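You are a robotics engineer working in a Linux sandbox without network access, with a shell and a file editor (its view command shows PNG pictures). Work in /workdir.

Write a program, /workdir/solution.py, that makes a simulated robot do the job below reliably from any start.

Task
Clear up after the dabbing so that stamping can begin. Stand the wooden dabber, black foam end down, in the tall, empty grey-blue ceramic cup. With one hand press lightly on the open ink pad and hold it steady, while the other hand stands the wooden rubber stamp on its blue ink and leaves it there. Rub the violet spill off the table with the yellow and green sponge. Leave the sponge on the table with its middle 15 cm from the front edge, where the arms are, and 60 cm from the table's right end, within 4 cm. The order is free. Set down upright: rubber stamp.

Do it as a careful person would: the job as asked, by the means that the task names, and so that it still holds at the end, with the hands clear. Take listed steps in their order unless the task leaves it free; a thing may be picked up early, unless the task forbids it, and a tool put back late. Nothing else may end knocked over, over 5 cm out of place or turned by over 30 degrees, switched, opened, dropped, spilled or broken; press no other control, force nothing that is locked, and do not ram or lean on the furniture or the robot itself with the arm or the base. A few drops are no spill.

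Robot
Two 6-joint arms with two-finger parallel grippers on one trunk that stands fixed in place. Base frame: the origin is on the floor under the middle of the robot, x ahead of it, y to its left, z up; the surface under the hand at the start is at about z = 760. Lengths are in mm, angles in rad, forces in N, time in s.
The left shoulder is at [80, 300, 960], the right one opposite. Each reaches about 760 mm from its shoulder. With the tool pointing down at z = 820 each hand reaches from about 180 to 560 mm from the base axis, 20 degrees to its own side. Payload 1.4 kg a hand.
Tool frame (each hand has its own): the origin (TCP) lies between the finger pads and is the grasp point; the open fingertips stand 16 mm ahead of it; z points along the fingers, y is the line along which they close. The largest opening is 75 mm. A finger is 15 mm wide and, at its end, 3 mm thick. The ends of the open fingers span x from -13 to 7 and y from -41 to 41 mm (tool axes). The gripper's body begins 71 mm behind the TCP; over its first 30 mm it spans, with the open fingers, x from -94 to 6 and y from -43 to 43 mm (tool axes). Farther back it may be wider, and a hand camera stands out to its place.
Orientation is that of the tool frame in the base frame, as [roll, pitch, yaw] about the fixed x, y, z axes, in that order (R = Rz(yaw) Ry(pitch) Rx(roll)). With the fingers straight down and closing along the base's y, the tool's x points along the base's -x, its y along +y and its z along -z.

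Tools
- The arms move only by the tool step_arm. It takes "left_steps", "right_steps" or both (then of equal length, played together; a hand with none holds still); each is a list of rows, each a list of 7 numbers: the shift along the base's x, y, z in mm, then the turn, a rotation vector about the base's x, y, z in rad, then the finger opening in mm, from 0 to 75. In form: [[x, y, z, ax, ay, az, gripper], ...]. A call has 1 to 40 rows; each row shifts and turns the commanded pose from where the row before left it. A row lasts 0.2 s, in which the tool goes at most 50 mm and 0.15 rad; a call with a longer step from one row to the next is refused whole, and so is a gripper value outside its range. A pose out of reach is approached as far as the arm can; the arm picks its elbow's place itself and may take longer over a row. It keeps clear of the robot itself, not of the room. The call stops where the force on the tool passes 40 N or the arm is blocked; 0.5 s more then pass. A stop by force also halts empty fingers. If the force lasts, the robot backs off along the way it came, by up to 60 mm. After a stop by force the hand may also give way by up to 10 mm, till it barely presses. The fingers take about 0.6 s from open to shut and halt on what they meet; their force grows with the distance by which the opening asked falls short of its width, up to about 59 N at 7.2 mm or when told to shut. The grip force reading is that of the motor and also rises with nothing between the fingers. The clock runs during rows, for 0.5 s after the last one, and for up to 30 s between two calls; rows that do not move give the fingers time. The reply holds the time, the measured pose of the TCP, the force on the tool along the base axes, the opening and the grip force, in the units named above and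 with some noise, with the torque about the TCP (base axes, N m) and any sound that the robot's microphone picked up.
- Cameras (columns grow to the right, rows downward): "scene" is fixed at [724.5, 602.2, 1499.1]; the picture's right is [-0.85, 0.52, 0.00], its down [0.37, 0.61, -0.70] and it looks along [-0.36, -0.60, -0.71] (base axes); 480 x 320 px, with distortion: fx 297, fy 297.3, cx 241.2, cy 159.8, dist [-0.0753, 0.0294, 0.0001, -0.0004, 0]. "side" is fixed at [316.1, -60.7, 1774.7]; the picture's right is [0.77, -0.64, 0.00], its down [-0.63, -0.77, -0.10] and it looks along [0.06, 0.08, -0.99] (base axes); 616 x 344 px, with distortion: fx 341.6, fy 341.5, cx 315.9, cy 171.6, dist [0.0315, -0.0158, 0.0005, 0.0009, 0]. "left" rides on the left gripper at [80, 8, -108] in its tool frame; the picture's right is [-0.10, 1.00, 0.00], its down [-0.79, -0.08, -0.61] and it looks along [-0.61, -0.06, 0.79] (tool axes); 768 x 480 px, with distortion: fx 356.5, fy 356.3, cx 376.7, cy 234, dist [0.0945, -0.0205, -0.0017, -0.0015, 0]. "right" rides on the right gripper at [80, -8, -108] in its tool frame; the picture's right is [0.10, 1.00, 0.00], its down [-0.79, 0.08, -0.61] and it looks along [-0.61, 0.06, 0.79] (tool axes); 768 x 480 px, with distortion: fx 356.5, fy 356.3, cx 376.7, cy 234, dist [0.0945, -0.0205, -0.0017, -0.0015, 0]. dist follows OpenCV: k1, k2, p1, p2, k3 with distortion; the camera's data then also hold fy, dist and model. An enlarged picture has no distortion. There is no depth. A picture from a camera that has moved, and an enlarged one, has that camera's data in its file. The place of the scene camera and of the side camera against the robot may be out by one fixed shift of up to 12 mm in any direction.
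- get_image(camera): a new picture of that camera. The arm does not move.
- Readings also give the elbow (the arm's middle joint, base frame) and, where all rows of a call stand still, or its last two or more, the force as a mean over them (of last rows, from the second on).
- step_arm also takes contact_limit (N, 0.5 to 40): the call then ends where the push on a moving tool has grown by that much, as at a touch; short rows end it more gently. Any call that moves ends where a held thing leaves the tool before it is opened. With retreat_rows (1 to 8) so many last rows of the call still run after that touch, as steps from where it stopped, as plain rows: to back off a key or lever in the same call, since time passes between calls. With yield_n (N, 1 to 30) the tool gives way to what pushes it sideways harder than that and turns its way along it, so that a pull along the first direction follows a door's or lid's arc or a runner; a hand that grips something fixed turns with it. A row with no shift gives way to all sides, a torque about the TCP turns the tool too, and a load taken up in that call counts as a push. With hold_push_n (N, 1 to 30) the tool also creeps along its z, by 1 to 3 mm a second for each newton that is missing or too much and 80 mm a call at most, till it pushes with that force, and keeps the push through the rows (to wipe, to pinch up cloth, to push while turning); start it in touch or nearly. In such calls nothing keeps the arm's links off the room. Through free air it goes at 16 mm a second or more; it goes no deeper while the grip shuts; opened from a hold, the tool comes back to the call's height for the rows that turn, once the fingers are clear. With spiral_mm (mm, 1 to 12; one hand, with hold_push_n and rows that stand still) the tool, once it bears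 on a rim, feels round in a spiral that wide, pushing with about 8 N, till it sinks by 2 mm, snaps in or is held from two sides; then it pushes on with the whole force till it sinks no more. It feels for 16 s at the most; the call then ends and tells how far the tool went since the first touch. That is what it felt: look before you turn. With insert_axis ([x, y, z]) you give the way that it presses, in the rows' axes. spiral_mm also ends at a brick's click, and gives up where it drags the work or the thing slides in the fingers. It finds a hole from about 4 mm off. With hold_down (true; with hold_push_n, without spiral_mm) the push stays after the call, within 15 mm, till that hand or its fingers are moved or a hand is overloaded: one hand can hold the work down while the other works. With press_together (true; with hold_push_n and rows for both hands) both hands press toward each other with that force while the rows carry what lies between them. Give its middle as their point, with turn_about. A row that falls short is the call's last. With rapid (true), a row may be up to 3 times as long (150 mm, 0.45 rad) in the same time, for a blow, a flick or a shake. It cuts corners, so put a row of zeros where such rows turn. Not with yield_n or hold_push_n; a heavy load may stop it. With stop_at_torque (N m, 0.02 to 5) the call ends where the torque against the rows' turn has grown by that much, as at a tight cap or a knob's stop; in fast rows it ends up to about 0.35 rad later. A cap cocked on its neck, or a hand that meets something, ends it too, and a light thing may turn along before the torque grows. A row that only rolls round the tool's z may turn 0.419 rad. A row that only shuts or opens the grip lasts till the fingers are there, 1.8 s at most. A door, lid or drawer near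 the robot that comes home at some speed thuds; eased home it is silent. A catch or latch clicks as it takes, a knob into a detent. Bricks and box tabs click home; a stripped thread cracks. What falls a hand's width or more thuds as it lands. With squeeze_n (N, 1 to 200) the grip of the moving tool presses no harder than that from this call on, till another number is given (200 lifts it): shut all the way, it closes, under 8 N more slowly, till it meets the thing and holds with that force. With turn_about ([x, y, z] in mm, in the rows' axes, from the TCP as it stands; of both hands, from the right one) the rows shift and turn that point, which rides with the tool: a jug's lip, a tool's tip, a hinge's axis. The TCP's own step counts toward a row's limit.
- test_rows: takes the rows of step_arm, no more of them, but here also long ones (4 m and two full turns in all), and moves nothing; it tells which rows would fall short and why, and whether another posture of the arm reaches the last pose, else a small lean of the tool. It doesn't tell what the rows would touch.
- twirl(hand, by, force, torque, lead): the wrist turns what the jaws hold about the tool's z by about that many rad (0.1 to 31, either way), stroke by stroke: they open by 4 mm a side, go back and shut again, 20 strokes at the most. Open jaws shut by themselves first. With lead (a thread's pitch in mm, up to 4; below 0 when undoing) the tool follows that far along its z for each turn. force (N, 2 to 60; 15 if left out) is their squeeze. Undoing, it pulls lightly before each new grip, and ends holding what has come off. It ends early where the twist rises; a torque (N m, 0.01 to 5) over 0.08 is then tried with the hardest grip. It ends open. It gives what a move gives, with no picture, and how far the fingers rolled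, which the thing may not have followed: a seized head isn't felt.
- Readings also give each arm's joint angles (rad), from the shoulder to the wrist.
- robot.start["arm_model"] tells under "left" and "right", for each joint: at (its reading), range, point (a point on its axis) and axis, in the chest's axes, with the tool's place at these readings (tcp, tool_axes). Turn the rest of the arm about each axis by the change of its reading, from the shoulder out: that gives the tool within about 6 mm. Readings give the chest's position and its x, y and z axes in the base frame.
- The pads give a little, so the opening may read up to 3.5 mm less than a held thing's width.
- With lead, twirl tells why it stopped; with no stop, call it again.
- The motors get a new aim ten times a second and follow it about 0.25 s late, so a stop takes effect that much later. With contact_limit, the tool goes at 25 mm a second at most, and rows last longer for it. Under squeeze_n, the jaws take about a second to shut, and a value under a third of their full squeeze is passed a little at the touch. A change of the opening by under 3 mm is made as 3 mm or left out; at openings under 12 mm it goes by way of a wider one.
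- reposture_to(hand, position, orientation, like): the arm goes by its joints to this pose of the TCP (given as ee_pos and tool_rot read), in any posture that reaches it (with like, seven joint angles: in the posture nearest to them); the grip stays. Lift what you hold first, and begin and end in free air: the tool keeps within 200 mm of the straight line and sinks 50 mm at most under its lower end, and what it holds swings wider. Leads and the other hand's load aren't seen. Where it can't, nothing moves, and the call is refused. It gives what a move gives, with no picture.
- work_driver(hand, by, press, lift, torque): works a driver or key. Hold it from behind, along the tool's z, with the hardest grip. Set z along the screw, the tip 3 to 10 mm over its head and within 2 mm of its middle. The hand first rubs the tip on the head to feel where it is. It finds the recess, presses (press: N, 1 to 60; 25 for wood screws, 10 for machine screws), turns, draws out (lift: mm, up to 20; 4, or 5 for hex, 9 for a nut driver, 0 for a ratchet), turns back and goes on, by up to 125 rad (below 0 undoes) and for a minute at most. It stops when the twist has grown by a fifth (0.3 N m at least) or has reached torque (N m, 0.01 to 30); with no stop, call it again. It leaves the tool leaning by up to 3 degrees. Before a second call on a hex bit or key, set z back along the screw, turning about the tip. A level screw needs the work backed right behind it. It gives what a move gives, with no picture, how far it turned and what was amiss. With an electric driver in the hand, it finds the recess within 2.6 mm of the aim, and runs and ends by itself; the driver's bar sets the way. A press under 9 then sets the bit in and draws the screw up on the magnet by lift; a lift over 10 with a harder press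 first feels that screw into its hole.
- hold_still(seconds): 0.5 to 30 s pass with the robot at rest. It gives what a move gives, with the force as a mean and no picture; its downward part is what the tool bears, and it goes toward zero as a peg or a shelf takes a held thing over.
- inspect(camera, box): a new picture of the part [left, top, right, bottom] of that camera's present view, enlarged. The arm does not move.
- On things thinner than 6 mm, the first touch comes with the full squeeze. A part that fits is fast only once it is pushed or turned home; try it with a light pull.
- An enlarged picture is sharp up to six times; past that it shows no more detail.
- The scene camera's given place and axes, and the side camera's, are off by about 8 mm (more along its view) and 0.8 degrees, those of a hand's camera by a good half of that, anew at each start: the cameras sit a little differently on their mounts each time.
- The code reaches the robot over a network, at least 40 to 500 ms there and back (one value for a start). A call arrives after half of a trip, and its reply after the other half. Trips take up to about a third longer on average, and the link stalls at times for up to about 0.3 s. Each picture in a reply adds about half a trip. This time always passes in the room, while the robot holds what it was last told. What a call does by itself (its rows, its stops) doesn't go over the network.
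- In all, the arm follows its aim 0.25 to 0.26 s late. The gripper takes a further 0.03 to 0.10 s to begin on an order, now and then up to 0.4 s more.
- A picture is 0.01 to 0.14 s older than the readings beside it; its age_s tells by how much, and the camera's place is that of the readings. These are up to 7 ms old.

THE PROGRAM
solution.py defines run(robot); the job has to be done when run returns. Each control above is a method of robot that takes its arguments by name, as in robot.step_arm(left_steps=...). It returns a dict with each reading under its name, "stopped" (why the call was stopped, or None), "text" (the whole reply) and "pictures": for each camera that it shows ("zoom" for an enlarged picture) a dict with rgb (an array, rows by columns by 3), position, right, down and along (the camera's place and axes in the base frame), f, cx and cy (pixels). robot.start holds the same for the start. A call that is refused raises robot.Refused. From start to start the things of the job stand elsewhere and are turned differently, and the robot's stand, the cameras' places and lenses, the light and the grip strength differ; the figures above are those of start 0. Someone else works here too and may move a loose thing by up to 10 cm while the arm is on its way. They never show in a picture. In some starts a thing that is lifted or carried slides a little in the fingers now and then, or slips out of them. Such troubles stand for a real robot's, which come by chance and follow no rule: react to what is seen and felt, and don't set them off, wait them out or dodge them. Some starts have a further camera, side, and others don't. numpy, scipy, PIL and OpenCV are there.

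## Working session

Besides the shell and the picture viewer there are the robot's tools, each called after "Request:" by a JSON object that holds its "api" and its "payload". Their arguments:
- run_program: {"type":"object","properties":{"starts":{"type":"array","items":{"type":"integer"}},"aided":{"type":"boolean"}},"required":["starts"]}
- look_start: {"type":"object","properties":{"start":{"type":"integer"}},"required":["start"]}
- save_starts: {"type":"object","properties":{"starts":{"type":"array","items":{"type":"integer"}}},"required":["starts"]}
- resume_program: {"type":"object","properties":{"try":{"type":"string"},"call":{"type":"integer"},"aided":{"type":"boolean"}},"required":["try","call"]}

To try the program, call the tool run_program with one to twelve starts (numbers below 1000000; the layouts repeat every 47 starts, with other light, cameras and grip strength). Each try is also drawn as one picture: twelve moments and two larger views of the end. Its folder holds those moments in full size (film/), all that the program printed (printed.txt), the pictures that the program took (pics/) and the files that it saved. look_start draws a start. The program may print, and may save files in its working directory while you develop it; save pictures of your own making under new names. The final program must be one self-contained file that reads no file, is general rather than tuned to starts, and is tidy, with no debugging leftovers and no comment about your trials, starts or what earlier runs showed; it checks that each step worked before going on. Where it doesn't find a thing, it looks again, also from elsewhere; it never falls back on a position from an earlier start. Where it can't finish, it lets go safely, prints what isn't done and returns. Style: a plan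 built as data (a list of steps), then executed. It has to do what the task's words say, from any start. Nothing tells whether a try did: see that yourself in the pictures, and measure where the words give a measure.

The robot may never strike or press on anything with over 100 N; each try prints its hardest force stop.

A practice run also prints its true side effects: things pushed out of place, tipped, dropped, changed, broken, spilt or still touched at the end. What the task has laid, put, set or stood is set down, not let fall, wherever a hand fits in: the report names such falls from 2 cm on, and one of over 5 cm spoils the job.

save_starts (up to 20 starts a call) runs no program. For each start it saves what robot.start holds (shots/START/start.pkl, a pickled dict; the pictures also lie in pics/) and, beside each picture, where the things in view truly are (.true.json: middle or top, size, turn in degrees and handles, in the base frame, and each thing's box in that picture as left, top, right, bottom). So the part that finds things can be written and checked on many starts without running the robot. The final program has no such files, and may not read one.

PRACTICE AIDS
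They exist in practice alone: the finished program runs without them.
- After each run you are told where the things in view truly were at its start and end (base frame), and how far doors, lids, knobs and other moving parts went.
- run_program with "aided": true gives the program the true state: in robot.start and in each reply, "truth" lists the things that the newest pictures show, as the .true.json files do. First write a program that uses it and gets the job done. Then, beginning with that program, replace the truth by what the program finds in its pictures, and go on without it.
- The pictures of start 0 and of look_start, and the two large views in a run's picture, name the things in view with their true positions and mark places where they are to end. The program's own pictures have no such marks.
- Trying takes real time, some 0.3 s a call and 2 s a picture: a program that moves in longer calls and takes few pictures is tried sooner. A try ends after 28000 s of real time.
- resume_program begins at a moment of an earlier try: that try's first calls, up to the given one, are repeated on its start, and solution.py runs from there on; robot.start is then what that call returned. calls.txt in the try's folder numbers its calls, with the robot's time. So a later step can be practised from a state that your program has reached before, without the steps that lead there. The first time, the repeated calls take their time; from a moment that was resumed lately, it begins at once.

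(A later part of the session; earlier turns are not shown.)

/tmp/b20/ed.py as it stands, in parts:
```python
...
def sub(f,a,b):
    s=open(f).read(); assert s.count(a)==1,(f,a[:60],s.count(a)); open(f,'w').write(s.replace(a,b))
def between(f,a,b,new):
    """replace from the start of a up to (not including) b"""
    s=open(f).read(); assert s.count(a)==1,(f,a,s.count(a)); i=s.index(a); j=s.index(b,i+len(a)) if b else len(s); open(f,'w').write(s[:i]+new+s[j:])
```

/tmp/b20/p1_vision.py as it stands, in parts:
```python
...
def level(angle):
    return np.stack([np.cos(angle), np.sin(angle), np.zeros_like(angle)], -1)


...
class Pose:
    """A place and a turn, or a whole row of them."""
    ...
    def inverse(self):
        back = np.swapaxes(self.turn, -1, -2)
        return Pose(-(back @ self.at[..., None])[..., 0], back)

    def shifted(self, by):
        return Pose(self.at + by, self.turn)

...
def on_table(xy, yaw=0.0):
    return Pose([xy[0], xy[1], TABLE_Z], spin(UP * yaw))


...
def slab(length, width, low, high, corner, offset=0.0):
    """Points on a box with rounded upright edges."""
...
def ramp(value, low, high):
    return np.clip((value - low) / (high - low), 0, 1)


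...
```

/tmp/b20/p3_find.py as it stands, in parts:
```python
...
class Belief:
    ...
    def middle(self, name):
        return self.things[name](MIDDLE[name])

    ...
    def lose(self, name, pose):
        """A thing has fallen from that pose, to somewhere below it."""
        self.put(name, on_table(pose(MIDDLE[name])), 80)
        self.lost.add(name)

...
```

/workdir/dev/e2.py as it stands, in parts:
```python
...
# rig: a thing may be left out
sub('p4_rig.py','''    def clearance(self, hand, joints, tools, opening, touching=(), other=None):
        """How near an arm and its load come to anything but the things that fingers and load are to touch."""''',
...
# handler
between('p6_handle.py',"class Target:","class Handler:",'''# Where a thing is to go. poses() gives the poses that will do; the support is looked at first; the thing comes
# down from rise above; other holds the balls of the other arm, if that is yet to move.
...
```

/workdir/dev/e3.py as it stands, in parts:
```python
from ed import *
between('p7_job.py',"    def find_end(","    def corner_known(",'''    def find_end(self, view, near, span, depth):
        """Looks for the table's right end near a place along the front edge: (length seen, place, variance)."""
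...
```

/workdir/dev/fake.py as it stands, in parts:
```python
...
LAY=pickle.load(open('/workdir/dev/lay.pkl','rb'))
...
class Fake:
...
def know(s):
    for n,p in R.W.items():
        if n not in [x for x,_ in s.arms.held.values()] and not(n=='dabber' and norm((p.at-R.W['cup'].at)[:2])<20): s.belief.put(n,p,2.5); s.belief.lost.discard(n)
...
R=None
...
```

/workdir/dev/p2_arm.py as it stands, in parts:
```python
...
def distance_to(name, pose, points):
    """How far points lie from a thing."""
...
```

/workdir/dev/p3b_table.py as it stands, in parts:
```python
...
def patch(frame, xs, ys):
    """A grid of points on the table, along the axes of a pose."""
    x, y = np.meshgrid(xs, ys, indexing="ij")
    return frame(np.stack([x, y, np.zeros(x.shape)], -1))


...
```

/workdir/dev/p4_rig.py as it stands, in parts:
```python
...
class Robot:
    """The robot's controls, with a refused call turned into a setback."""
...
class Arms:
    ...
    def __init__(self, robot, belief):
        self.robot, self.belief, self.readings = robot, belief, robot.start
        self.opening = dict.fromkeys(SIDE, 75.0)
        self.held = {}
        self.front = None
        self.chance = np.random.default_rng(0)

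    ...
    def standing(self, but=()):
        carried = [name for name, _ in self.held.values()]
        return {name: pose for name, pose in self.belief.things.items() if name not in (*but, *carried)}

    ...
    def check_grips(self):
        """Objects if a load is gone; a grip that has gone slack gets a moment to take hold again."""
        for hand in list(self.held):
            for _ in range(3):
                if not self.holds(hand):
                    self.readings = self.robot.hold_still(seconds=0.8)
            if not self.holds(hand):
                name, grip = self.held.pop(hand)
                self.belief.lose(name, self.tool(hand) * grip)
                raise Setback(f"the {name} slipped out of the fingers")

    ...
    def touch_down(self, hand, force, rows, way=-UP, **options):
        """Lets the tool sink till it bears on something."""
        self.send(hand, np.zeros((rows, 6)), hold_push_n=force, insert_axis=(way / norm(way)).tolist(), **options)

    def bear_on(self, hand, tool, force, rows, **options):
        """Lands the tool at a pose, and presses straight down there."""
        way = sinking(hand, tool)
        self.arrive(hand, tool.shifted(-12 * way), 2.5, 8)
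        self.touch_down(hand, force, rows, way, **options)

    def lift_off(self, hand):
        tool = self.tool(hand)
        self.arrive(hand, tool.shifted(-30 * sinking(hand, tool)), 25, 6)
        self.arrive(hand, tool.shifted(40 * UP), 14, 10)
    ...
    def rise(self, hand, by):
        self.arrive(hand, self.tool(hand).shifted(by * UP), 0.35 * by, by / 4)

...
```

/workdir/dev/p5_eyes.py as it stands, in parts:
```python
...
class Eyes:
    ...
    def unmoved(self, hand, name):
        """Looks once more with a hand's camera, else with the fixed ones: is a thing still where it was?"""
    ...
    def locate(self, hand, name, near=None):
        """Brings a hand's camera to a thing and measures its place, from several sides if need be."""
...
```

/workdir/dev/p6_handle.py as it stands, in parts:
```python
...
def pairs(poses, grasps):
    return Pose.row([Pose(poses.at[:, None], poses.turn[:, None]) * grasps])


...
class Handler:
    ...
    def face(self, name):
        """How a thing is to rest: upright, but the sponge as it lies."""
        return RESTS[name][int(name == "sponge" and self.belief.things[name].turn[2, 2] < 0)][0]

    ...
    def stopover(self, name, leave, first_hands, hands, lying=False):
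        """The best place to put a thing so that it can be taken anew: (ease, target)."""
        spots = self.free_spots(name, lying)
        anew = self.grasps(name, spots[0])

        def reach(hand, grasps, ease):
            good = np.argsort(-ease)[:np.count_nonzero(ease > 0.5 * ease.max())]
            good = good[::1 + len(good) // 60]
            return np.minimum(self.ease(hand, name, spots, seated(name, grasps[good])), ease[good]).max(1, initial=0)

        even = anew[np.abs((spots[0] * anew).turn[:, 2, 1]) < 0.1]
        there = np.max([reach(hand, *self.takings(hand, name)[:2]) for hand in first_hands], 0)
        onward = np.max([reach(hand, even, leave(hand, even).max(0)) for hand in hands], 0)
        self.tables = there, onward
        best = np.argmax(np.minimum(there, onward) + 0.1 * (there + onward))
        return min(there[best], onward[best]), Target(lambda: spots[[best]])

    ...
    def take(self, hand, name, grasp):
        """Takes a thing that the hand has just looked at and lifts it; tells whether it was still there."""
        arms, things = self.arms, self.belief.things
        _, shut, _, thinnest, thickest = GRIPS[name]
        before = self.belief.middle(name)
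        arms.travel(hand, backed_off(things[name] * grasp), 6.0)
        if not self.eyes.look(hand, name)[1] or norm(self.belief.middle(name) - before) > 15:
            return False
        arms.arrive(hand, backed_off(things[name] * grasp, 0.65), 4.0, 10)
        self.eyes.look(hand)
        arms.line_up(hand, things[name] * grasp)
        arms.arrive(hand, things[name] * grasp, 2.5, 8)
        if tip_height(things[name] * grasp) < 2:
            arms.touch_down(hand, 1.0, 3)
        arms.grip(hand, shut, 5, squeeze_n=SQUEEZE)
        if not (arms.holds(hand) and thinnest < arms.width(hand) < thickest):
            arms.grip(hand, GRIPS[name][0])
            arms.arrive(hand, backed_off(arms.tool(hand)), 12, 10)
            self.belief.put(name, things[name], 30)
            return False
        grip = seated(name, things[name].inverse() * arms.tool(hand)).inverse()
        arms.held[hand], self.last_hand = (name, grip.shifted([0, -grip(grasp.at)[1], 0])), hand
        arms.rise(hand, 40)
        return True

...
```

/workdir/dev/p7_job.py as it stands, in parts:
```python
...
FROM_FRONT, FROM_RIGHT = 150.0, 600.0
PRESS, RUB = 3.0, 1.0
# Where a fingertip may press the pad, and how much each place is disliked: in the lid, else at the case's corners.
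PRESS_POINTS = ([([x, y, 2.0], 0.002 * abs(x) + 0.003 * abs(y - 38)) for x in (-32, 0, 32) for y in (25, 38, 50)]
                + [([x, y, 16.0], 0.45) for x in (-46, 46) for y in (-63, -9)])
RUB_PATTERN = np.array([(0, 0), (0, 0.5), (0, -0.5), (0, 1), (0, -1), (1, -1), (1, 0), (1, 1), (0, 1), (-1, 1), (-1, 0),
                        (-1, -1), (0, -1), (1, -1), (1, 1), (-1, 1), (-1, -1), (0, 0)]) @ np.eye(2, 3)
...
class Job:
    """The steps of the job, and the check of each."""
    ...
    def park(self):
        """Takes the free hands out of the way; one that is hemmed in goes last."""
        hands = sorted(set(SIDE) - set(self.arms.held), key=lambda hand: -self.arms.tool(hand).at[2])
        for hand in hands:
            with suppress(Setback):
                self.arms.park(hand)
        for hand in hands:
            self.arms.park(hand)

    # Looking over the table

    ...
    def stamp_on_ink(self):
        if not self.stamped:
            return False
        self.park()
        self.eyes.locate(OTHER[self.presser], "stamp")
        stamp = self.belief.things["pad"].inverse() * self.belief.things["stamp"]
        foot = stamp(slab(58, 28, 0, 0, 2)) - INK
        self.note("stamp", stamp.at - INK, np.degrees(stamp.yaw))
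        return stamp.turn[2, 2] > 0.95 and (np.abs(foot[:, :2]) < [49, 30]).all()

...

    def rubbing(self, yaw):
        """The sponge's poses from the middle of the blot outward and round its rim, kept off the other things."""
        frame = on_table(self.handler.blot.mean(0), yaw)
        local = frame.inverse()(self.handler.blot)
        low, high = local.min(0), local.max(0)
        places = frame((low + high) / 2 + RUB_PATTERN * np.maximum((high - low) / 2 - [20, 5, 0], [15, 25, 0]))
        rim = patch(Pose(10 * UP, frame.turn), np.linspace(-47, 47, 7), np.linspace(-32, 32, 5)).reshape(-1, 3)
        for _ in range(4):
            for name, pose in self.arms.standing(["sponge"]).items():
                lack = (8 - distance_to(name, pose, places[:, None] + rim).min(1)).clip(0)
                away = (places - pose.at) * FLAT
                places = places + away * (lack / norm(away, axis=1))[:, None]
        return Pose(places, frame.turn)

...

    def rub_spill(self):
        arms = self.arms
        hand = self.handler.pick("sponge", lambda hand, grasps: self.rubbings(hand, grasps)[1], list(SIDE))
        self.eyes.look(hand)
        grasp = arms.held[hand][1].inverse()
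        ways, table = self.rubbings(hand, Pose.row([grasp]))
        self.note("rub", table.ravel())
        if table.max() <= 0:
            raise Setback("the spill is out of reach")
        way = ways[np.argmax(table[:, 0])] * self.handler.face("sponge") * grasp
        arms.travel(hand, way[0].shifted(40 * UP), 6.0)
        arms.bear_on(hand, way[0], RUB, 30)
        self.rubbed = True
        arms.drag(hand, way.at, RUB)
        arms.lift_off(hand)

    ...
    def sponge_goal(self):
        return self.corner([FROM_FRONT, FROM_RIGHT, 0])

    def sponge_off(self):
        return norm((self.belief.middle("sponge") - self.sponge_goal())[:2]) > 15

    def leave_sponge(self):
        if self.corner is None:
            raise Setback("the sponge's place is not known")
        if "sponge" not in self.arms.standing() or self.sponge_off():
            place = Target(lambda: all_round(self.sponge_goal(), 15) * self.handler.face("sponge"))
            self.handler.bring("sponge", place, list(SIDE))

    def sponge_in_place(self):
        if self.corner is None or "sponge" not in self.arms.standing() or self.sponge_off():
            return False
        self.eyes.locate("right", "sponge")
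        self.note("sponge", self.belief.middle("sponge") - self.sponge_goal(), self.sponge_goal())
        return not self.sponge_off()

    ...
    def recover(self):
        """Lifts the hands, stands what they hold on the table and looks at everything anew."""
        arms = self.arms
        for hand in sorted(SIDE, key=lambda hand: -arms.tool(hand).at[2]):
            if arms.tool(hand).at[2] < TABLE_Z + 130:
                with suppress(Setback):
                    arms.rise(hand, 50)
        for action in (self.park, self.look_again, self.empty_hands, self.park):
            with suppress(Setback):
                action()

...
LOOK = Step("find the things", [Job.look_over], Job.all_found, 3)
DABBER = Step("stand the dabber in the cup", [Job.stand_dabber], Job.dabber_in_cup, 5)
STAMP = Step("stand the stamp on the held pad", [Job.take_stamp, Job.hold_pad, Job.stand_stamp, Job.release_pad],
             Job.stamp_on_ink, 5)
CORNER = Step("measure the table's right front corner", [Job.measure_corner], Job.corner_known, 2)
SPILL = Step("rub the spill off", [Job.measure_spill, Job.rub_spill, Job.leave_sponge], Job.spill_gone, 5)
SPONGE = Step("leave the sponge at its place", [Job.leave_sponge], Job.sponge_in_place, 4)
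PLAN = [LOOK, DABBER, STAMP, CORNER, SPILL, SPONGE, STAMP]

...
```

```bash
cd /workdir/dev; python3 - <<'E'
from ed import *
between('p7_job.py','    def rubbing(self, yaw):','    def rub_spill(self):','''    def kept_off(self, places, turn):
        """Places for the sponge, each shifted as far as it takes to keep off the other things."""
        rim = patch(Pose(6 * UP, turn), np.linspace(-47, 47, 9), np.linspace(-32, 32, 7)).reshape(-1, 3)
        probes = np.array([[0, 0, 0], [4, 0, 0], [0, 4, 0], [-4, 0, 0], [0, -4, 0]])[:, None, None]
        for name, pose in self.arms.standing(["sponge"]).items():
            for _ in range(12):
                gaps = distance_to(name, pose, places[:, None] + rim + probes)
                lack = (SPONGE_GAP - gaps[0].min(1)).clip(0, 10)
                if lack.max() < 0.5:
                    break
                crowding = np.exp(-gaps / 6).sum(2)
                away = -(crowding[1:, :, None] * probes[1:, 0]).sum(0)
                places = places + away * (lack / (norm(away, axis=1) + 1e-12))[:, None]
        return places

    def rubbing(self, yaw):
        """The sponge's poses from the middle of the blot outward and round its rim, and round what is in the way."""
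        frame = on_table(self.handler.blot.mean(0), yaw)
        local = frame.inverse()(self.handler.blot)
        low, high = local.min(0), local.max(0)
        corners = frame((low + high) / 2 + RUB_PATTERN * np.maximum((high - low) / 2 - [20, 5, 0], [15, 25, 0]))
        corners = self.kept_off(corners, frame.turn)
        straight = np.vstack([corners[:1], *np.linspace(corners[:-1], corners[1:], 4, axis=1)[:, 1:]])
        places = self.kept_off(straight, frame.turn)
        return Pose(places[(np.arange(len(places)) % 3 == 0) | (norm(places - straight, axis=1) > 3)], frame.turn)

    def rubbings(self, hand, grasps):
        """Ways to rub the blot, and a table of how well each goes with each grasp."""
        ways = [self.rubbing(rad(yaw)) for yaw in range(0, 360, 15)]
        table = []
        for way in ways:
            stops = way[np.argmax(way.at @ level(rad(np.arange(0, 360, 45))).T, axis=0)] * self.handler.face("sponge")
            ease = self.arms.ease(hand, pairs(stops, grasps), 45, list(SHAPES)).reshape(len(stops), -1).min(0)
            inside = (np.abs(way.inverse()(self.handler.blot[::5])[..., :2]) < [40, 26]).all(-1).any(0)
            table.append(ease * ramp(inside.mean(), 0.6, 1.0))
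        return ways, np.array(table)

''')
sub('p7_job.py','PRESS, RUB = 3.0, 1.0\n','PRESS, RUB = 3.0, 1.0\nSPONGE_GAP = 10.0\n')
sub('p7_job.py','PLAN = [LOOK, DABBER, STAMP, CORNER, SPILL, SPONGE, STAMP]','PLAN = [LOOK, DABBER, CORNER, SPILL, STAMP, SPONGE]')
sub('p7_job.py','''            if arms.tool(hand).at[2] < TABLE_Z + 130:
                with suppress(Setback):
                    arms.rise(hand, 50)
''','''            with suppress(Setback):
                if hand in arms.pressing:
                    arms.lift_off(hand)
                elif arms.tool(hand).at[2] < TABLE_Z + 130:
                    arms.rise(hand, 50)
''')
sub('p7_job.py','''        return norm((self.belief.middle("sponge") - self.sponge_goal())[:2]) > 15
''','''        """Whether the sponge has yet to be set down at its place."""
        return ("sponge" not in self.arms.standing(self.arms.dropped)
                or norm((self.belief.middle("sponge") - self.sponge_goal())[:2]) > 15)
''')
sub('p7_job.py','''        if "sponge" not in self.arms.standing() or self.sponge_off():
            place''','''        if self.sponge_off():
            place''')
sub('p7_job.py','''if self.corner is None or "sponge" not in self.arms.standing() or self.sponge_off():''','''if self.corner is None or self.sponge_off():''')
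sub('p7_job.py','''        self.eyes.locate(OTHER[self.presser], "stamp")
''','''        self.eyes.locate(OTHER[self.presser], "stamp")
        self.eyes.unmoved(OTHER[self.presser], "pad")
''')
sub('p4_rig.py','''        self.held = {}
''','''        self.held, self.dropped, self.pressing = {}, set(), set()
''')
sub('p4_rig.py','''                self.belief.lose(name, self.tool(hand) * grip)
''','''                self.dropped.add(name)
                self.belief.lose(name, self.tool(hand) * grip)
''')
sub('p4_rig.py','''        self.touch_down(hand, force, rows, way, **options)

    def lift_off(self, hand):
        tool = self.tool(hand)
''','''        self.pressing.add(hand)
        self.touch_down(hand, force, rows, way, **options)

    def lift_off(self, hand):
        """Takes the push back the way it was made, and lifts the tool."""
        self.pressing.discard(hand)
        tool = self.tool(hand)
''')
sub('p6_handle.py','''        arms.rise(hand, 40)
        return True''','''        arms.dropped.discard(name)
        arms.rise(hand, 40)
        return True''')
sub('p6_handle.py','        self.tables = there, onward\n','')
E
cat > t_rub.py <<'E'
import pickle; from fake import *
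import fake
L=LAY[27]; fake.R=Fake(L,np.random.default_rng(0)); job=Job(Robot(fake.R)); know(job.eyes); job.arms.front=fake.R.front
job.belief.things['pad']=job.belief.things['pad'].shifted([17,-92,0]); job.handler.blot=L['blot']
ims=[]
for yaw in (0,45,90,135):
    t=time.time(); w=job.rubbing(rad(yaw)); im=np.full((400,400,3),255,np.uint8); P=lambda p:np.int32((p[...,:2]-[280,-180])*1.4)
    for p in P(L['blot']): cv2.circle(im,tuple(p.tolist()),1,(200,0,200))
    cv2.polylines(im,[cv2.convexHull(P(job.belief.things['pad'](slab(110,144,0,0,1))))],True,(0,0,0))
    for k in range(len(w)): cv2.polylines(im,[cv2.convexHull(P(w[k](slab(93,63,0,0,4))))],True,(180,220,180))
    cv2.polylines(im,[P(w.at)],False,(255,0,0)); ims.append(im); print(len(w),round(time.time()-t,3),(np.abs(w.inverse()(L['blot'][::5])[..., :2]) < [40, 26]).all(-1).any(0).mean())
cv2.imwrite('v.png',np.hstack(ims))
E
python3 t_rub.py; time ./fk
```

```text
28 0.019 0.9159663865546218
27 0.019 0.9243697478991597
24 0.017 0.9327731092436975
18 0.013 0.8991596638655462
47 of 47
real	1m34.860s
user	3m4.646s
sys	0m2.010s
```

View /workdir/dev/v.png

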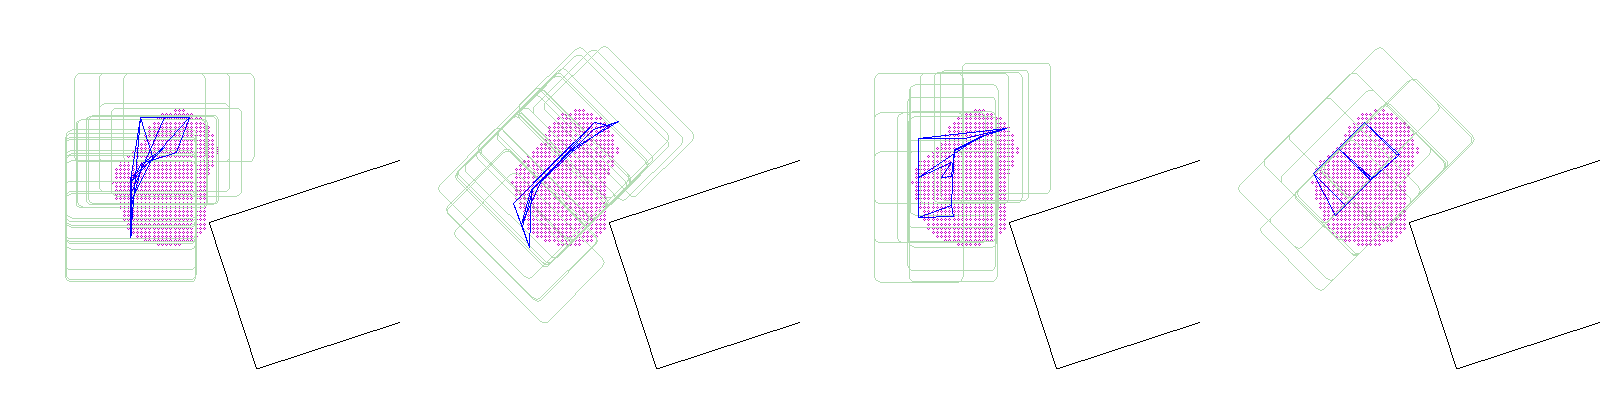

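```bash
cd /workdir && cat dev/cfg.txt && wc -l dev/p*.py && cat dev/devsol.py && cat dev/devlog.py && ls dev
```

```text
dict(drop=['dabber','stamp','sponge'],noside=1)
  388 dev/p1_vision.py
  164 dev/p2_arm.py
  151 dev/p3_find.py
   58 dev/p3b_table.py
  265 dev/p4_rig.py
  223 dev/p5_eyes.py
  268 dev/p6_handle.py
  456 dev/p7_job.py
 1973 total
import sys; sys.path.insert(0,'/workdir/dev')
import p7_job, traceback
from p7_job import *
import devlog
def run(robot):
    robot=devlog.Spy(robot,globals()); devlog.attach(globals(),robot)
    Job.note=lambda s,*a: (setattr(robot,'job',s),robot.say('NOTE',*a))
    if 'plan' in robot.cfg: p7_job.PLAN[:]=[getattr(p7_job,n) for n in robot.cfg['plan']]
    try: p7_job.run(robot)
    except Exception as e:
        robot.say(traceback.format_exc()); print('CRASH',repr(e)[:150],traceback.extract_tb(e.__traceback__)[-1][:3])
# development only: logs what the program sees and does against the truth
import sys,time; sys.path.insert(0,'/workdir/dev')
import numpy as np, cv2
from dv import NAMES, truepose, draw
np.set_printoptions(linewidth=200,suppress=True,precision=1)
class Spy:
    def __init__(s,robot,G):
        s.robot=robot; s.start=robot.start; s.Refused=robot.Refused; s.truth={}; s.f=open('log.txt','w'); s.n=0; s.G=G; s.t=0; s.note(robot.start); s.k=0; s.stains=[]
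        s.cfg=eval(open('/workdir/dev/cfg.txt').read()); s.drops=list(s.cfg.get('drop',[])); s.rng=np.random.default_rng(int(abs(s.start['left_ee_pos'][0]*1e3+s.start['right_ee_pos'][1]*77))+s.cfg.get('seed',0))
        if s.cfg.get('noside'): s.start=dict(s.start,pictures={c:p for c,p in s.start['pictures'].items() if c!='side'})
    def say(s,*a): print('%6.1f #%d'%(s.t,s.n),*a,file=s.f,flush=True)
    def held(s): return [NAMES[n] for n,_ in s.job.arms.held.values()] if 'job' in s.__dict__ else []
    def note(s,r):
        s.t=r.get('time',s.t)
        for t in r.get('truth') or []:
            if 'centre' in t:
                o=s.truth.get(t['name']); s.truth[t['name']]=t
                if o and t['name'] in NAMES.values() and np.abs(np.array(o['centre'])-t['centre']).max()>1.5 and (t['name'] in('ink pad','brush pot') or t['name'] not in s.held()): s.say('NOTE moved',t['name'],np.array(t['centre'])-o['centre'],'to',np.array(t['centre']),'tilt',t.get('tilt'))
    def trouble(s,k):
        if 'job' not in s.__dict__: return
        for h,(n,g) in s.job.arms.held.items():
            rows=k.get(h+'_steps')
            if n in s.drops and rows and len(rows)>=4 and len(k)==1 and s.job.arms.tool(h).at[2]>800+10*(n!='sponge') and s.rng.random()<.5:
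                i=s.rng.integers(1,len(rows)); w=min(s.job.arms.width(h)+(8 if n!='sponge' else 45),75)
                rows[i:]=[r[:6]+[w] for r in rows[i:i+3]]+[[0]*6+[w]]*max(0,i+4-len(rows))+rows[i+3:]+[[0]*6+[rows[0][6]]]*3
                del rows[40:]; s.drops.remove(n); s.say('NOTE SETBACK (forced drop of the %s)'%n)
    def __getattr__(s,name):
        f=getattr(s.robot,name)
        def call(**k):
            if name=='step_arm': s.trouble(k)
            r=f(**k); s.n+=1; s.note(r)
            if name in('step_arm','hold_still'):
                for h in('left','right'):
                    if h+'_steps' in k or name=='hold_still':
                        R=np.array(k.get(h+'_steps',[[0]*7]))
                        s.say(' ',h[0],len(R),R[:,:3].sum(0),'->',np.array(r[h+'_ee_pos']),'F',np.array(r[h+'_ft_force']),'w',r[h+'_grip_width'],r[h+'_grip_force'],{a:b for a,b in k.items() if 'steps' not in a} or '',r['stopped'] or '', r['text'][-300:] if 'sound' in r['text'].lower() or 'hear' in r['text'].lower() else '')
            return r
        return call
def attach(G,spy):
    Eyes,Belief=G['Eyes'],G['Belief']; SH=G['SHAPES']
    sight=Belief.sight
    def sight2(s,view,name):
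        r=sight(s,view,name); o=''
        t=spy.truth.get(NAMES[name])
        if t: o='err %s tilt %s'%((s.middle(name)-t['centre']),t.get('tilt'))
        spy.say('    sight',view.camera,name,'OK' if r else 'NO',np.round(s.last[1:4],2).tolist(),s.last[4][:3],o); return r
    Belief.sight=sight2
    look=Eyes.look; recs=[]
    def picture(job,view,area,found):
        im=view.sample(view.rgb,view.project(area)); im[~found[2]]//=2; m=im.copy(); m[found[1]]=(255,160,0); m[found[0]]=(255,0,255)
        spy.stains=spy.stains+[cv2.resize(np.vstack([im,m])[:,:,::-1],None,fx=1.4,fy=1.4,interpolation=cv2.INTER_NEAREST)]; cv2.imwrite('stains.png',np.hstack(spy.stains))
    G['Job'].picture=picture
    def look2(s,hand,name=None):
        s.last_load=None; v,r=look(s,hand,name); im=v.rgb.copy(); im[v.open<.5]//=2
        for n,p in s.arms.standing().items():
            if (s.belief.middle(n)-v.eye.at)@v.eye.turn[:,2]>60: draw(v,SH[n],p,im)
        o=''
        if s.last_load and hand in s.arms.held:
            n,g=s.arms.held[hand]; draw(v,SH[n],s.last_load[1],im,(0,255,0)); p=s.arms.tool(hand)*g; t=spy.truth.get(NAMES[n])
            o='load %.2f at %s axis %s'%(s.last_load[0],g.at,g.turn[:,2]*100)+(' err %s'%(p(G['MIDDLE'][n])-t['centre']) if t else '')
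        spy.k+=1; cv2.putText(im,'%d %s %s %.2f'%(spy.k,hand,name,r),(5,470),0,1,(255,255,0),2); cv2.imwrite('look%02d.jpg'%spy.k,im[:,:,::-1])
        spy.say('look',spy.k,hand,name,'%.2f'%r,'cam',s.belief.error[hand][:3],np.degrees(s.belief.error[hand][6:]),o); return v,r
    Eyes.look=look2
__pycache__
bak
cfg.txt
cl.sh
colstat.py
common.py
dbg_drop.py
devlog.py
devsol.py
dv.py
e1.py
e2.py
e3.py
ed.py
err.pkl
fake.py
fk
fk.out
kin.py
lay.pkl
lg.sh
looks.py
mklay.py
old_p1.py
p1_vision.py
p2_arm.py
p3_find.py
p3b_table.py
p4_rig.py
p5_eyes.py
p6_handle.py
p7_job.py
scene0.png
scene1.png
scene2.png
scene3.png
side0.png
sm.py
st.py
t1.py
t10.py
t11.py
t12.py
t13.py
t14.py
t15.py
t16.py
t17.py
t2.py
t20.py
t21.py
t22.py
t23.py
t24.py
t25.py
t3.py
t4.py
t5.py
t6.py
t7.py
t8.py
t9.py
t_rub.py
tile.py
tune_st.py
v.png
v2.png
x1.py
```

```bash
cd /workdir/dev && cat p7_job.py
```

```text
from p6_handle import *


# ---------------------------------------------------------------- the job

FROM_FRONT, FROM_RIGHT = 150.0, 600.0
PRESS, RUB = 3.0, 1.0
SPONGE_GAP = 10.0
# Where a fingertip may press the pad, and how much each place is disliked: in the lid, else at the case's corners.
PRESS_POINTS = ([([x, y, 2.0], 0.002 * abs(x) + 0.003 * abs(y - 38)) for x in (-32, 0, 32) for y in (25, 38, 50)]
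                + [([x, y, 16.0], 0.45) for x in (-46, 46) for y in (-63, -9)])
RUB_PATTERN = np.array([(0, 0), (0, 0.5), (0, -0.5), (0, 1), (0, -1), (1, -1), (1, 0), (1, 1), (0, 1), (-1, 1), (-1, 0),
                        (-1, -1), (0, -1), (1, -1), (1, 1), (-1, 1), (-1, -1), (0, 0)]) @ np.eye(2, 3)
CUP_MOUTH = turned((27, CUP_RIM))


class Job:
    """The steps of the job, and the check of each."""

    def __init__(self, robot):
        self.belief = Belief()
        self.arms = Arms(robot, self.belief)
        self.eyes = Eyes(robot, self.belief, self.arms)
        self.handler = Handler(self.belief, self.arms, self.eyes)
        self.corner = self.presser = None
        self.spill = np.zeros((0, 3))
        self.stamped = self.rubbed = self.wet_known = False

    def park(self):
        """Takes the free hands out of the way; one that is hemmed in goes last."""
        hands = sorted(set(SIDE) - set(self.arms.held), key=lambda hand: -self.arms.tool(hand).at[2])
        for hand in hands:
            with suppress(Setback):
                self.arms.park(hand)
        for hand in hands:
            self.arms.park(hand)

    # Looking over the table

    def look_over(self):
        for hand in SIDE:
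            self.arms.rise(hand, max(960 - self.arms.tool(hand).at[2], 10))
        self.park()
        missing = self.eyes.survey(list(SHAPES))
        views = [self.eyes.look(hand)[0] for hand in SIDE] + [self.eyes.view(camera) for camera in self.eyes.fixed]
        length, front = find_edge(views, on_table(WORK_AREA), np.arange(-400, 100, 5.0), np.arange(-600, 600, 12.0),
                                  rad(np.arange(-60, 61, 1.0)))
        if missing or length < 150:
            raise Setback(f"not found: {missing or 'the front edge'}")
        self.arms.front = front
        for seen, view in enumerate(chain(views, self.eyes.scan()), 1):
            self.spill = self.handler.blot = max(self.spill, find_spill(view, self.strip()), key=len)
            if seen >= len(views) and len(self.spill) > 100:
                break
        self.park()

    def strip(self):
        return patch(self.arms.front, np.arange(0, 300, 3.0), np.arange(-450, 450, 3.0))

    def all_found(self):
        return len(self.spill) > 0

    # The dabber

    def stand_dabber(self):
        into_cup = Target(lambda: all_round(self.belief.things["cup"].at + CUP_FLOOR * UP, 10), "cup", 115)
        self.handler.bring("dabber", into_cup, list(SIDE))

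    def wood_in_cup(self, view):
        """The area of wood that a view shows in the cup's mouth."""
        cup, inside = self.belief.things["cup"], np.zeros(view.open.shape, np.uint8)
        cv2.fillConvexPoly(inside, cv2.convexHull(view.project(cup(CUP_MOUTH)).astype(np.int32)), 1)
        return (view.colour("wood") * inside * view.open).sum() / view.scale(cup.at + CUP_RIM * UP) ** 2

    def dabber_in_cup(self):
        belief, hand = self.belief, self.handler.last_hand
        if "dabber" not in belief.lost and norm((belief.middle("dabber") - belief.middle("cup"))[:2]) > 40:
            return False
        belief.lost.add("dabber")
        mouth = belief.things["cup"](CUP_MOUTH[::4])
        self.arms.travel(hand, self.eyes.lookout(hand, mouth, self.arms.tool(hand), but=["cup", "dabber"]))
        area = self.wood_in_cup(self.eyes.look(hand, "cup")[0])
        self.note("wood in cup", area)
        if area > 25:
            del belief.things["dabber"]
        else:
            belief.lose("dabber", belief.things["dabber"])
        return area > 25

    def note(self, *what):
        pass

    # The stamp

    def onto_ink(self, other=None):
        return Target(lambda: self.belief.things["pad"] * all_round(INK, 180), "pad", other=other)

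    def pressings(self, hand):
        """Poses in which a hand's shut fingers can press the pad, how easily, and how much each is disliked."""
        heading, tilt, roll = rad(np.meshgrid(range(-60, 61, 10), range(0, 73, 6), (-85, -60, 0, 60, 85))).reshape(3, -1)
        pad, tools, dislike = self.belief.things["pad"], [], []
        for point, cost in PRESS_POINTS:
            turns = aimed(bearing(pad(point) - arm_base(hand)) + heading, tilt, roll)
            lowest = FINGERTIP[np.argmin(turns[:, 2] @ FINGERTIP.T, axis=1)]
            tools.append(Pose(pad(point) - (turns @ lowest[..., None])[..., 0], turns))
            dislike.append(cost + 0.1 * np.abs(tilt - rad(30)) + 0.03 * np.abs(roll))
        tools, dislike, stamp = Pose.row(tools), np.concatenate(dislike), pad(INK + shape_points("stamp", 120))
        stamp = stamp, np.full(len(stamp), -15.0)
        ease = np.minimum(*(self.arms.ease(hand, tools.shifted(up * UP), 0, ["pad"], stamp, ["stamp"]) for up in (-3, 30)))
        best = np.argsort(np.where(ease > 0, dislike - ease, 9))[:min(np.count_nonzero(ease), 2000)]
        best = best[::1 + len(best) // 500]
        return tools[best], ease[best], dislike[best]

    def stampings(self, hand):
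        """Good poses for a hand to leave the stamp on the ink in, each with its worth; best without a change of grasp."""
        if hand in self.arms.held:
            grasps, take, dislike = Pose.row([self.arms.held[hand][1].inverse()]), 1.0, 0.0
        else:
            grasps, take, dislike = self.handler.takings(hand, "stamp")
        target = self.onto_ink(self.arms.balls(OTHER[hand], Pose.row([self.arms.rest(OTHER[hand])])))
        leave = self.handler.leaving("stamp", target)(hand, grasps)
        worth = np.where(leave > 0, np.maximum(np.minimum(take, leave) + (take > 0.2), leave + 0.4) - dislike - 1, -9).ravel()
        order = np.argsort(-worth)[:np.count_nonzero(worth > max(worth.max() - 0.6, -2))]
        return [(worth[k], pairs(target.poses(), grasps)[k]) for k in order[::1 + len(order) // 24]]

    def plan_press(self, hand):
        """The best way for a hand to press the pad while the other one stamps: (score, pose)."""
        presses, alone, dislike = self.pressings(hand)
        choice = (-9.0, None)
        for worth, tool in self.stampings(OTHER[hand]) if len(presses) else ():
            stamper = self.arms.balls(OTHER[hand], Pose.row([tool, tool.shifted(45 * UP), backed_off(tool)]), 60)
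            ease = np.minimum(alone, self.arms.ease(hand, presses, 0, ["pad"], stamper, ["stamp"]))
            score = np.where(ease > 0, 2 * np.minimum(ease, 0.4) + 0.6 * ease - dislike + worth, -9)
            if score.max() > choice[0]:
                choice = (score.max(), presses[np.argmax(score)])
                self.eased = ease[np.argmax(score)]
        self.note("press", hand, choice[0], choice[1] is not None and self.eased, choice[1] is not None and self.belief.things["pad"].inverse()(choice[1].at))
        return choice

    def pressing_arm(self, press):
        if press is None:
            raise Setback("the pad cannot be held while the stamp is stood on it")
        return self.arms.balls(self.presser, Pose.row([press]), 0)

    def take_stamp(self):
        """Takes the stamp with the hand and the grasp that leave the other hand room to press the pad."""
        self.stamped = False
        self.park()
        self.eyes.find("stamp")
        self.park()
        plans = {hand: self.plan_press(hand) for hand in SIDE}
        self.presser = max(plans, key=lambda hand: plans[hand][0])
        target = self.onto_ink(self.pressing_arm(plans[self.presser][1]))
        self.eyes.look(self.handler.pick("stamp", self.handler.leaving("stamp", target), [OTHER[self.presser]]))

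    def hold_pad(self):
        arms, things, hand = self.arms, self.belief.things, self.presser
        arms.opening[hand] = 0.0
        for _ in range(4):
            press = self.plan_press(hand)[1]
            arms.give_way(OTHER[hand], self.pressing_arm(press))
            on_pad = things["pad"].inverse() * press
            self.eyes.locate(hand, "pad", press.shifted(40 * UP))
            if norm((things["pad"] * on_pad).at - press.at) < 15:
                arms.travel(hand, (things["pad"] * on_pad).shifted(30 * UP), 4.0)
                if self.eyes.unmoved(hand, "pad"):
                    arms.bear_on(hand, things["pad"] * on_pad, PRESS, 25, hold_down=True)
                    self.belief.put("pad", things["pad"], 5)
                    self.note("pressed", arms.tool(hand).at - (things["pad"] * on_pad).at)
                    return self.check_hold()
        raise Setback("the pad does not stay where it was seen")

    def check_hold(self):
        """Objects unless the pressing fingers are on the pad, at its height, and push."""
        tool, push = self.arms.tool(self.presser), self.arms.readings[self.presser + "_ft_force"][2]
        x, y, _ = self.belief.things["pad"].inverse()(min(tool(FINGERTIP), key=lambda tip: tip[2]))
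        self.note("hold", x, y, tip_height(tool), self.arms.readings[self.presser + "_ft_force"])
        at_height = 6 < tip_height(tool) < 28 if y < 0 else tip_height(tool) < 14
        if abs(x) > 60 or abs(y) > 76 or not at_height or push < 2:
            raise Setback("the pad is not held")

    def stand_stamp(self):
        self.handler.set_down(OTHER[self.presser], self.onto_ink(), self.check_hold)
        self.stamped = True

    def release_pad(self):
        self.arms.park(OTHER[self.presser])
        self.arms.lift_off(self.presser)

    def stamp_on_ink(self):
        if not self.stamped:
            return False
        self.park()
        self.eyes.locate(OTHER[self.presser], "stamp")
        self.eyes.unmoved(OTHER[self.presser], "pad")
        stamp = self.belief.things["pad"].inverse() * self.belief.things["stamp"]
        foot = stamp(slab(58, 28, 0, 0, 2)) - INK
        self.note("stamp", stamp.at - INK, np.degrees(stamp.yaw))
        return stamp.turn[2, 2] > 0.95 and (np.abs(foot[:, :2]) < [49, 30]).all()

    # The table's corner

    def find_end(self, view, near, span, depth):
        """Looks for the table's right end near a place along the front edge: (length seen, place, variance)."""
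        front = self.arms.front
        length, end = find_edge([view], front * Pose([0, near, 0], spin(UP * np.pi / 2)), np.arange(-span, span, 3.0),
                                np.arange(-depth, -10, 6.0), rad(np.arange(-6, 7, 1.0)))
        point = end([0, -70, 0])
        self.note("end", view.camera, length, point, np.sqrt(self.belief.variance(view, point, front.turn[:, 1])))
        return length, front.inverse()(point)[1], self.belief.variance(view, point, front.turn[:, 1])

    def follow_edge(self, near, looks):
        """Takes the right hand's camera along the front edge till it has seen the end twice."""
        tried, ends = [], []
        self.arms.opening["right"] = 75.0
        while len(tried) < looks and len(ends) < 2:
            points = patch(self.arms.front, [30, 90], [near - 20, near + 20]).reshape(-1, 3)
            tried.append(self.eyes.lookout("right", points, avoid=tried[len(tried) - len(ends):], steep=0.9))
            self.arms.travel("right", tried[-1])
            length, place, variance = self.find_end(self.eyes.look("right")[0], near, 350, 200)
            if length > 35 and abs(place - near) < 60:
                ends.append((length, place, variance))
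            else:
                near, ends = place if length > 35 else near - 150, []
        return ends

    def measure_corner(self):
        """Measures the front edge anew, and the right end with the best fixed camera and with a hand's."""
        arms = self.arms
        self.park()
        views = [self.eyes.view(camera) for camera in self.eyes.fixed]
        length, front = find_edge(views, arms.front, np.arange(-60, 60, 2.0), np.arange(-800, 600, 10.0),
                                  rad(np.arange(-4, 4, 0.2)))
        arms.front = front if length > 300 else arms.front
        self.note("front", length, arms.front.at, np.degrees(arms.front.yaw))
        guess = arms.front.inverse()(arm_base("right"))[1] - 520
        best = max(self.find_end(view, guess, 220, 450) for view in views)
        if best[0] > 140:
            self.corner = arms.front * Pose([0, best[1], 0])
            ends = [best] + [end for end in self.follow_edge(best[1], 2) if abs(end[1] - best[1]) < 70]
        else:
            ends = self.follow_edge(guess, 7)
        if ends:
            _, places, variances = np.transpose(ends)
            self.corner = arms.front * Pose([0, np.average(places, weights=1 / variances), 0])
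        self.note("corner", self.corner is not None and (self.corner.at, self.sponge_goal()))

    def corner_known(self):
        return self.corner is not None

    # The spill

    def see_spill(self, hands):
        """Looks round the spill's place with the fixed cameras and some hands; gives its violet and its dark points."""
        self.park()
        middle = on_table(self.spill.mean(0))
        area = patch(middle, np.arange(-120, 121, 2.0), np.arange(-120, 121, 2.0))
        inside = cdist(area.reshape(-1, 3), self.spill[::4]).min(1).reshape(area.shape[:2]) < 70
        inside &= self.arms.front.inverse()(area)[..., 0] > 20
        found = []

        def examine(view):
            for name, pose in self.arms.standing().items():
                hide(view, SHAPES[name], pose, int(8 * view.scale(pose.at)) + 1)
            found.append(find_stains(view, area))
            self.note("stains", view.camera, [int(4 * marks.sum()) for marks in found[-1]])
            self.picture(view, area, found[-1])

        for camera in self.eyes.fixed:
            examine(self.eyes.zoom(self.eyes.view(camera), middle.at))
        for hand in hands:
            self.arms.opening[hand] = 75.0
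            with suppress(Setback):
                self.arms.travel(hand, self.eyes.lookout(hand, patch(middle, [-60, 0, 60], [-60, 0, 60]).reshape(-1, 3)))
                examine(self.eyes.look(hand)[0])
            self.arms.park(hand)
        violet, dark, seen = np.sum(found, 0)
        for name, pose in self.arms.standing().items():
            dark *= distance_to(name, pose, area + 5 * UP) > 15
        return area[(violet > 0) & inside], area[(dark >= np.maximum(0.6 * seen, 2)) & inside]

    def picture(self, *what):
        pass

    def measure_spill(self):
        if not self.wet_known:
            violet = self.see_spill([min(SIDE, key=lambda hand: norm(arm_base(hand) - self.spill[0]))])[0]
            self.handler.blot = np.vstack([self.handler.blot, violet])

    def kept_off(self, places, turn):
        """Places for the sponge, each shifted as far as it takes to keep off the other things."""
        rim = patch(Pose(6 * UP, turn), np.linspace(-47, 47, 9), np.linspace(-32, 32, 7)).reshape(-1, 3)
        probes = np.array([[0, 0, 0], [4, 0, 0], [0, 4, 0], [-4, 0, 0], [0, -4, 0]])[:, None, None]
        for name, pose in self.arms.standing(["sponge"]).items():
            for _ in range(12):
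                gaps = distance_to(name, pose, places[:, None] + rim + probes)
                lack = (SPONGE_GAP - gaps[0].min(1)).clip(0, 10)
                if lack.max() < 0.5:
                    break
                crowding = np.exp(-gaps / 6).sum(2)
                away = -(crowding[1:, :, None] * probes[1:, 0]).sum(0)
                places = places + away * (lack / (norm(away, axis=1) + 1e-12))[:, None]
        return places

    def rubbing(self, yaw):
        """The sponge's poses from the middle of the blot outward and round its rim, and round what is in the way."""
        frame = on_table(self.handler.blot.mean(0), yaw)
        local = frame.inverse()(self.handler.blot)
        low, high = local.min(0), local.max(0)
        corners = frame((low + high) / 2 + RUB_PATTERN * np.maximum((high - low) / 2 - [20, 5, 0], [15, 25, 0]))
        corners = self.kept_off(corners, frame.turn)
        straight = np.vstack([corners[:1], *np.linspace(corners[:-1], corners[1:], 4, axis=1)[:, 1:]])
        places = self.kept_off(straight, frame.turn)
        return Pose(places[(np.arange(len(places)) % 3 == 0) | (norm(places - straight, axis=1) > 3)], frame.turn)

    def rubbings(self, hand, grasps):
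        """Ways to rub the blot, and a table of how well each goes with each grasp."""
        ways = [self.rubbing(rad(yaw)) for yaw in range(0, 360, 15)]
        table = []
        for way in ways:
            stops = way[np.argmax(way.at @ level(rad(np.arange(0, 360, 45))).T, axis=0)] * self.handler.face("sponge")
            ease = self.arms.ease(hand, pairs(stops, grasps), 45, list(SHAPES)).reshape(len(stops), -1).min(0)
            inside = (np.abs(way.inverse()(self.handler.blot[::5])[..., :2]) < [40, 26]).all(-1).any(0)
            table.append(ease * ramp(inside.mean(), 0.6, 1.0))
        return ways, np.array(table)

    def rub_spill(self):
        arms = self.arms
        hand = self.handler.pick("sponge", lambda hand, grasps: self.rubbings(hand, grasps)[1], list(SIDE))
        self.eyes.look(hand)
        grasp = arms.held[hand][1].inverse()
        ways, table = self.rubbings(hand, Pose.row([grasp]))
        self.note("rub", table.ravel())
        if table.max() <= 0:
            raise Setback("the spill is out of reach")
        way = ways[np.argmax(table[:, 0])] * self.handler.face("sponge") * grasp
        arms.travel(hand, way[0].shifted(40 * UP), 6.0)
        arms.bear_on(hand, way[0], RUB, 30)
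        self.rubbed = True
        arms.drag(hand, way.at, RUB)
        arms.lift_off(hand)

    def spill_gone(self):
        if not self.rubbed:
            return False
        violet, dark = self.see_spill(SIDE)
        self.wet_known = len(violet) > 2 or len(dark) > 14
        self.note("left", len(violet), len(dark))
        if self.wet_known:
            self.handler.blot = np.vstack([violet, dark])
        return not self.wet_known

    # The sponge

    def sponge_goal(self):
        return self.corner([FROM_FRONT, FROM_RIGHT, 0])

    def sponge_off(self):
        """Whether the sponge has yet to be set down at its place."""
        return ("sponge" not in self.arms.standing(self.arms.dropped)
                or norm((self.belief.middle("sponge") - self.sponge_goal())[:2]) > 15)

    def leave_sponge(self):
        if self.corner is None:
            raise Setback("the sponge's place is not known")
        if self.sponge_off():
            place = Target(lambda: all_round(self.sponge_goal(), 15) * self.handler.face("sponge"))
            self.handler.bring("sponge", place, list(SIDE))

    def sponge_in_place(self):
        if self.corner is None or self.sponge_off():
            return False
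        self.eyes.locate("right", "sponge")
        self.note("sponge", self.belief.middle("sponge") - self.sponge_goal(), self.sponge_goal())
        return not self.sponge_off()

    # When a step goes wrong

    def recover(self):
        """Lifts the hands, stands what they hold on the table and looks at everything anew."""
        arms = self.arms
        for hand in sorted(SIDE, key=lambda hand: -arms.tool(hand).at[2]):
            with suppress(Setback):
                if hand in arms.pressing:
                    arms.lift_off(hand)
                elif arms.tool(hand).at[2] < TABLE_Z + 130:
                    arms.rise(hand, 50)
        for action in (self.park, self.look_again, self.empty_hands, self.park):
            with suppress(Setback):
                action()

    def look_again(self):
        self.eyes.survey(list(self.arms.standing()), scan=False)

    def empty_hands(self):
        for hand in list(self.arms.held):
            self.handler.put_aside(hand)

    def let_go(self):
        """Lowers whatever is still held onto what lies below it, and takes the hands away."""
        for hand in list(self.arms.held):
            with suppress(Setback):
                for _ in range(3):
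                    self.arms.touch_down(hand, 1.5, 25)
                self.handler.release(hand, self.arms.tool(hand))
        with suppress(Setback):
            self.park()


# ---------------------------------------------------------------- the plan

Step = namedtuple("Step", "title actions check tries")

LOOK = Step("find the things", [Job.look_over], Job.all_found, 3)
DABBER = Step("stand the dabber in the cup", [Job.stand_dabber], Job.dabber_in_cup, 5)
STAMP = Step("stand the stamp on the held pad", [Job.take_stamp, Job.hold_pad, Job.stand_stamp, Job.release_pad],
             Job.stamp_on_ink, 5)
CORNER = Step("measure the table's right front corner", [Job.measure_corner], Job.corner_known, 2)
SPILL = Step("rub the spill off", [Job.measure_spill, Job.rub_spill, Job.leave_sponge], Job.spill_gone, 5)
SPONGE = Step("leave the sponge at its place", [Job.leave_sponge], Job.sponge_in_place, 4)
PLAN = [LOOK, DABBER, CORNER, SPILL, STAMP, SPONGE]


def went_well(job, title, actions):
    """Runs some actions or a check; after a setback, brings the arms to a safe state."""
    try:
        return [action(job) for action in actions][-1]
    except Setback as setback:
        print(f"{title}: {setback}")
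        job.note("SETBACK", setback)
        job.recover()
        return False


def carry_out(job, step):
    """Works at a step till its check is passed; one that is already done is only checked."""
    job.note("STEP", step.title)
    for _ in range(step.tries):
        if went_well(job, step.title, [step.check]):
            return True
        job.note("TRY")
        went_well(job, step.title, step.actions)
    return went_well(job, step.title, [step.check])


def run(robot):
    job = Job(Robot(robot))
    done = {step.title: False for step in PLAN}
    for step in PLAN:
        done[step.title] = carry_out(job, step)
        if not done[LOOK.title]:
            break
    job.let_go()
    for title in done:
        if not done[title]:
            print("not done:", title)
```

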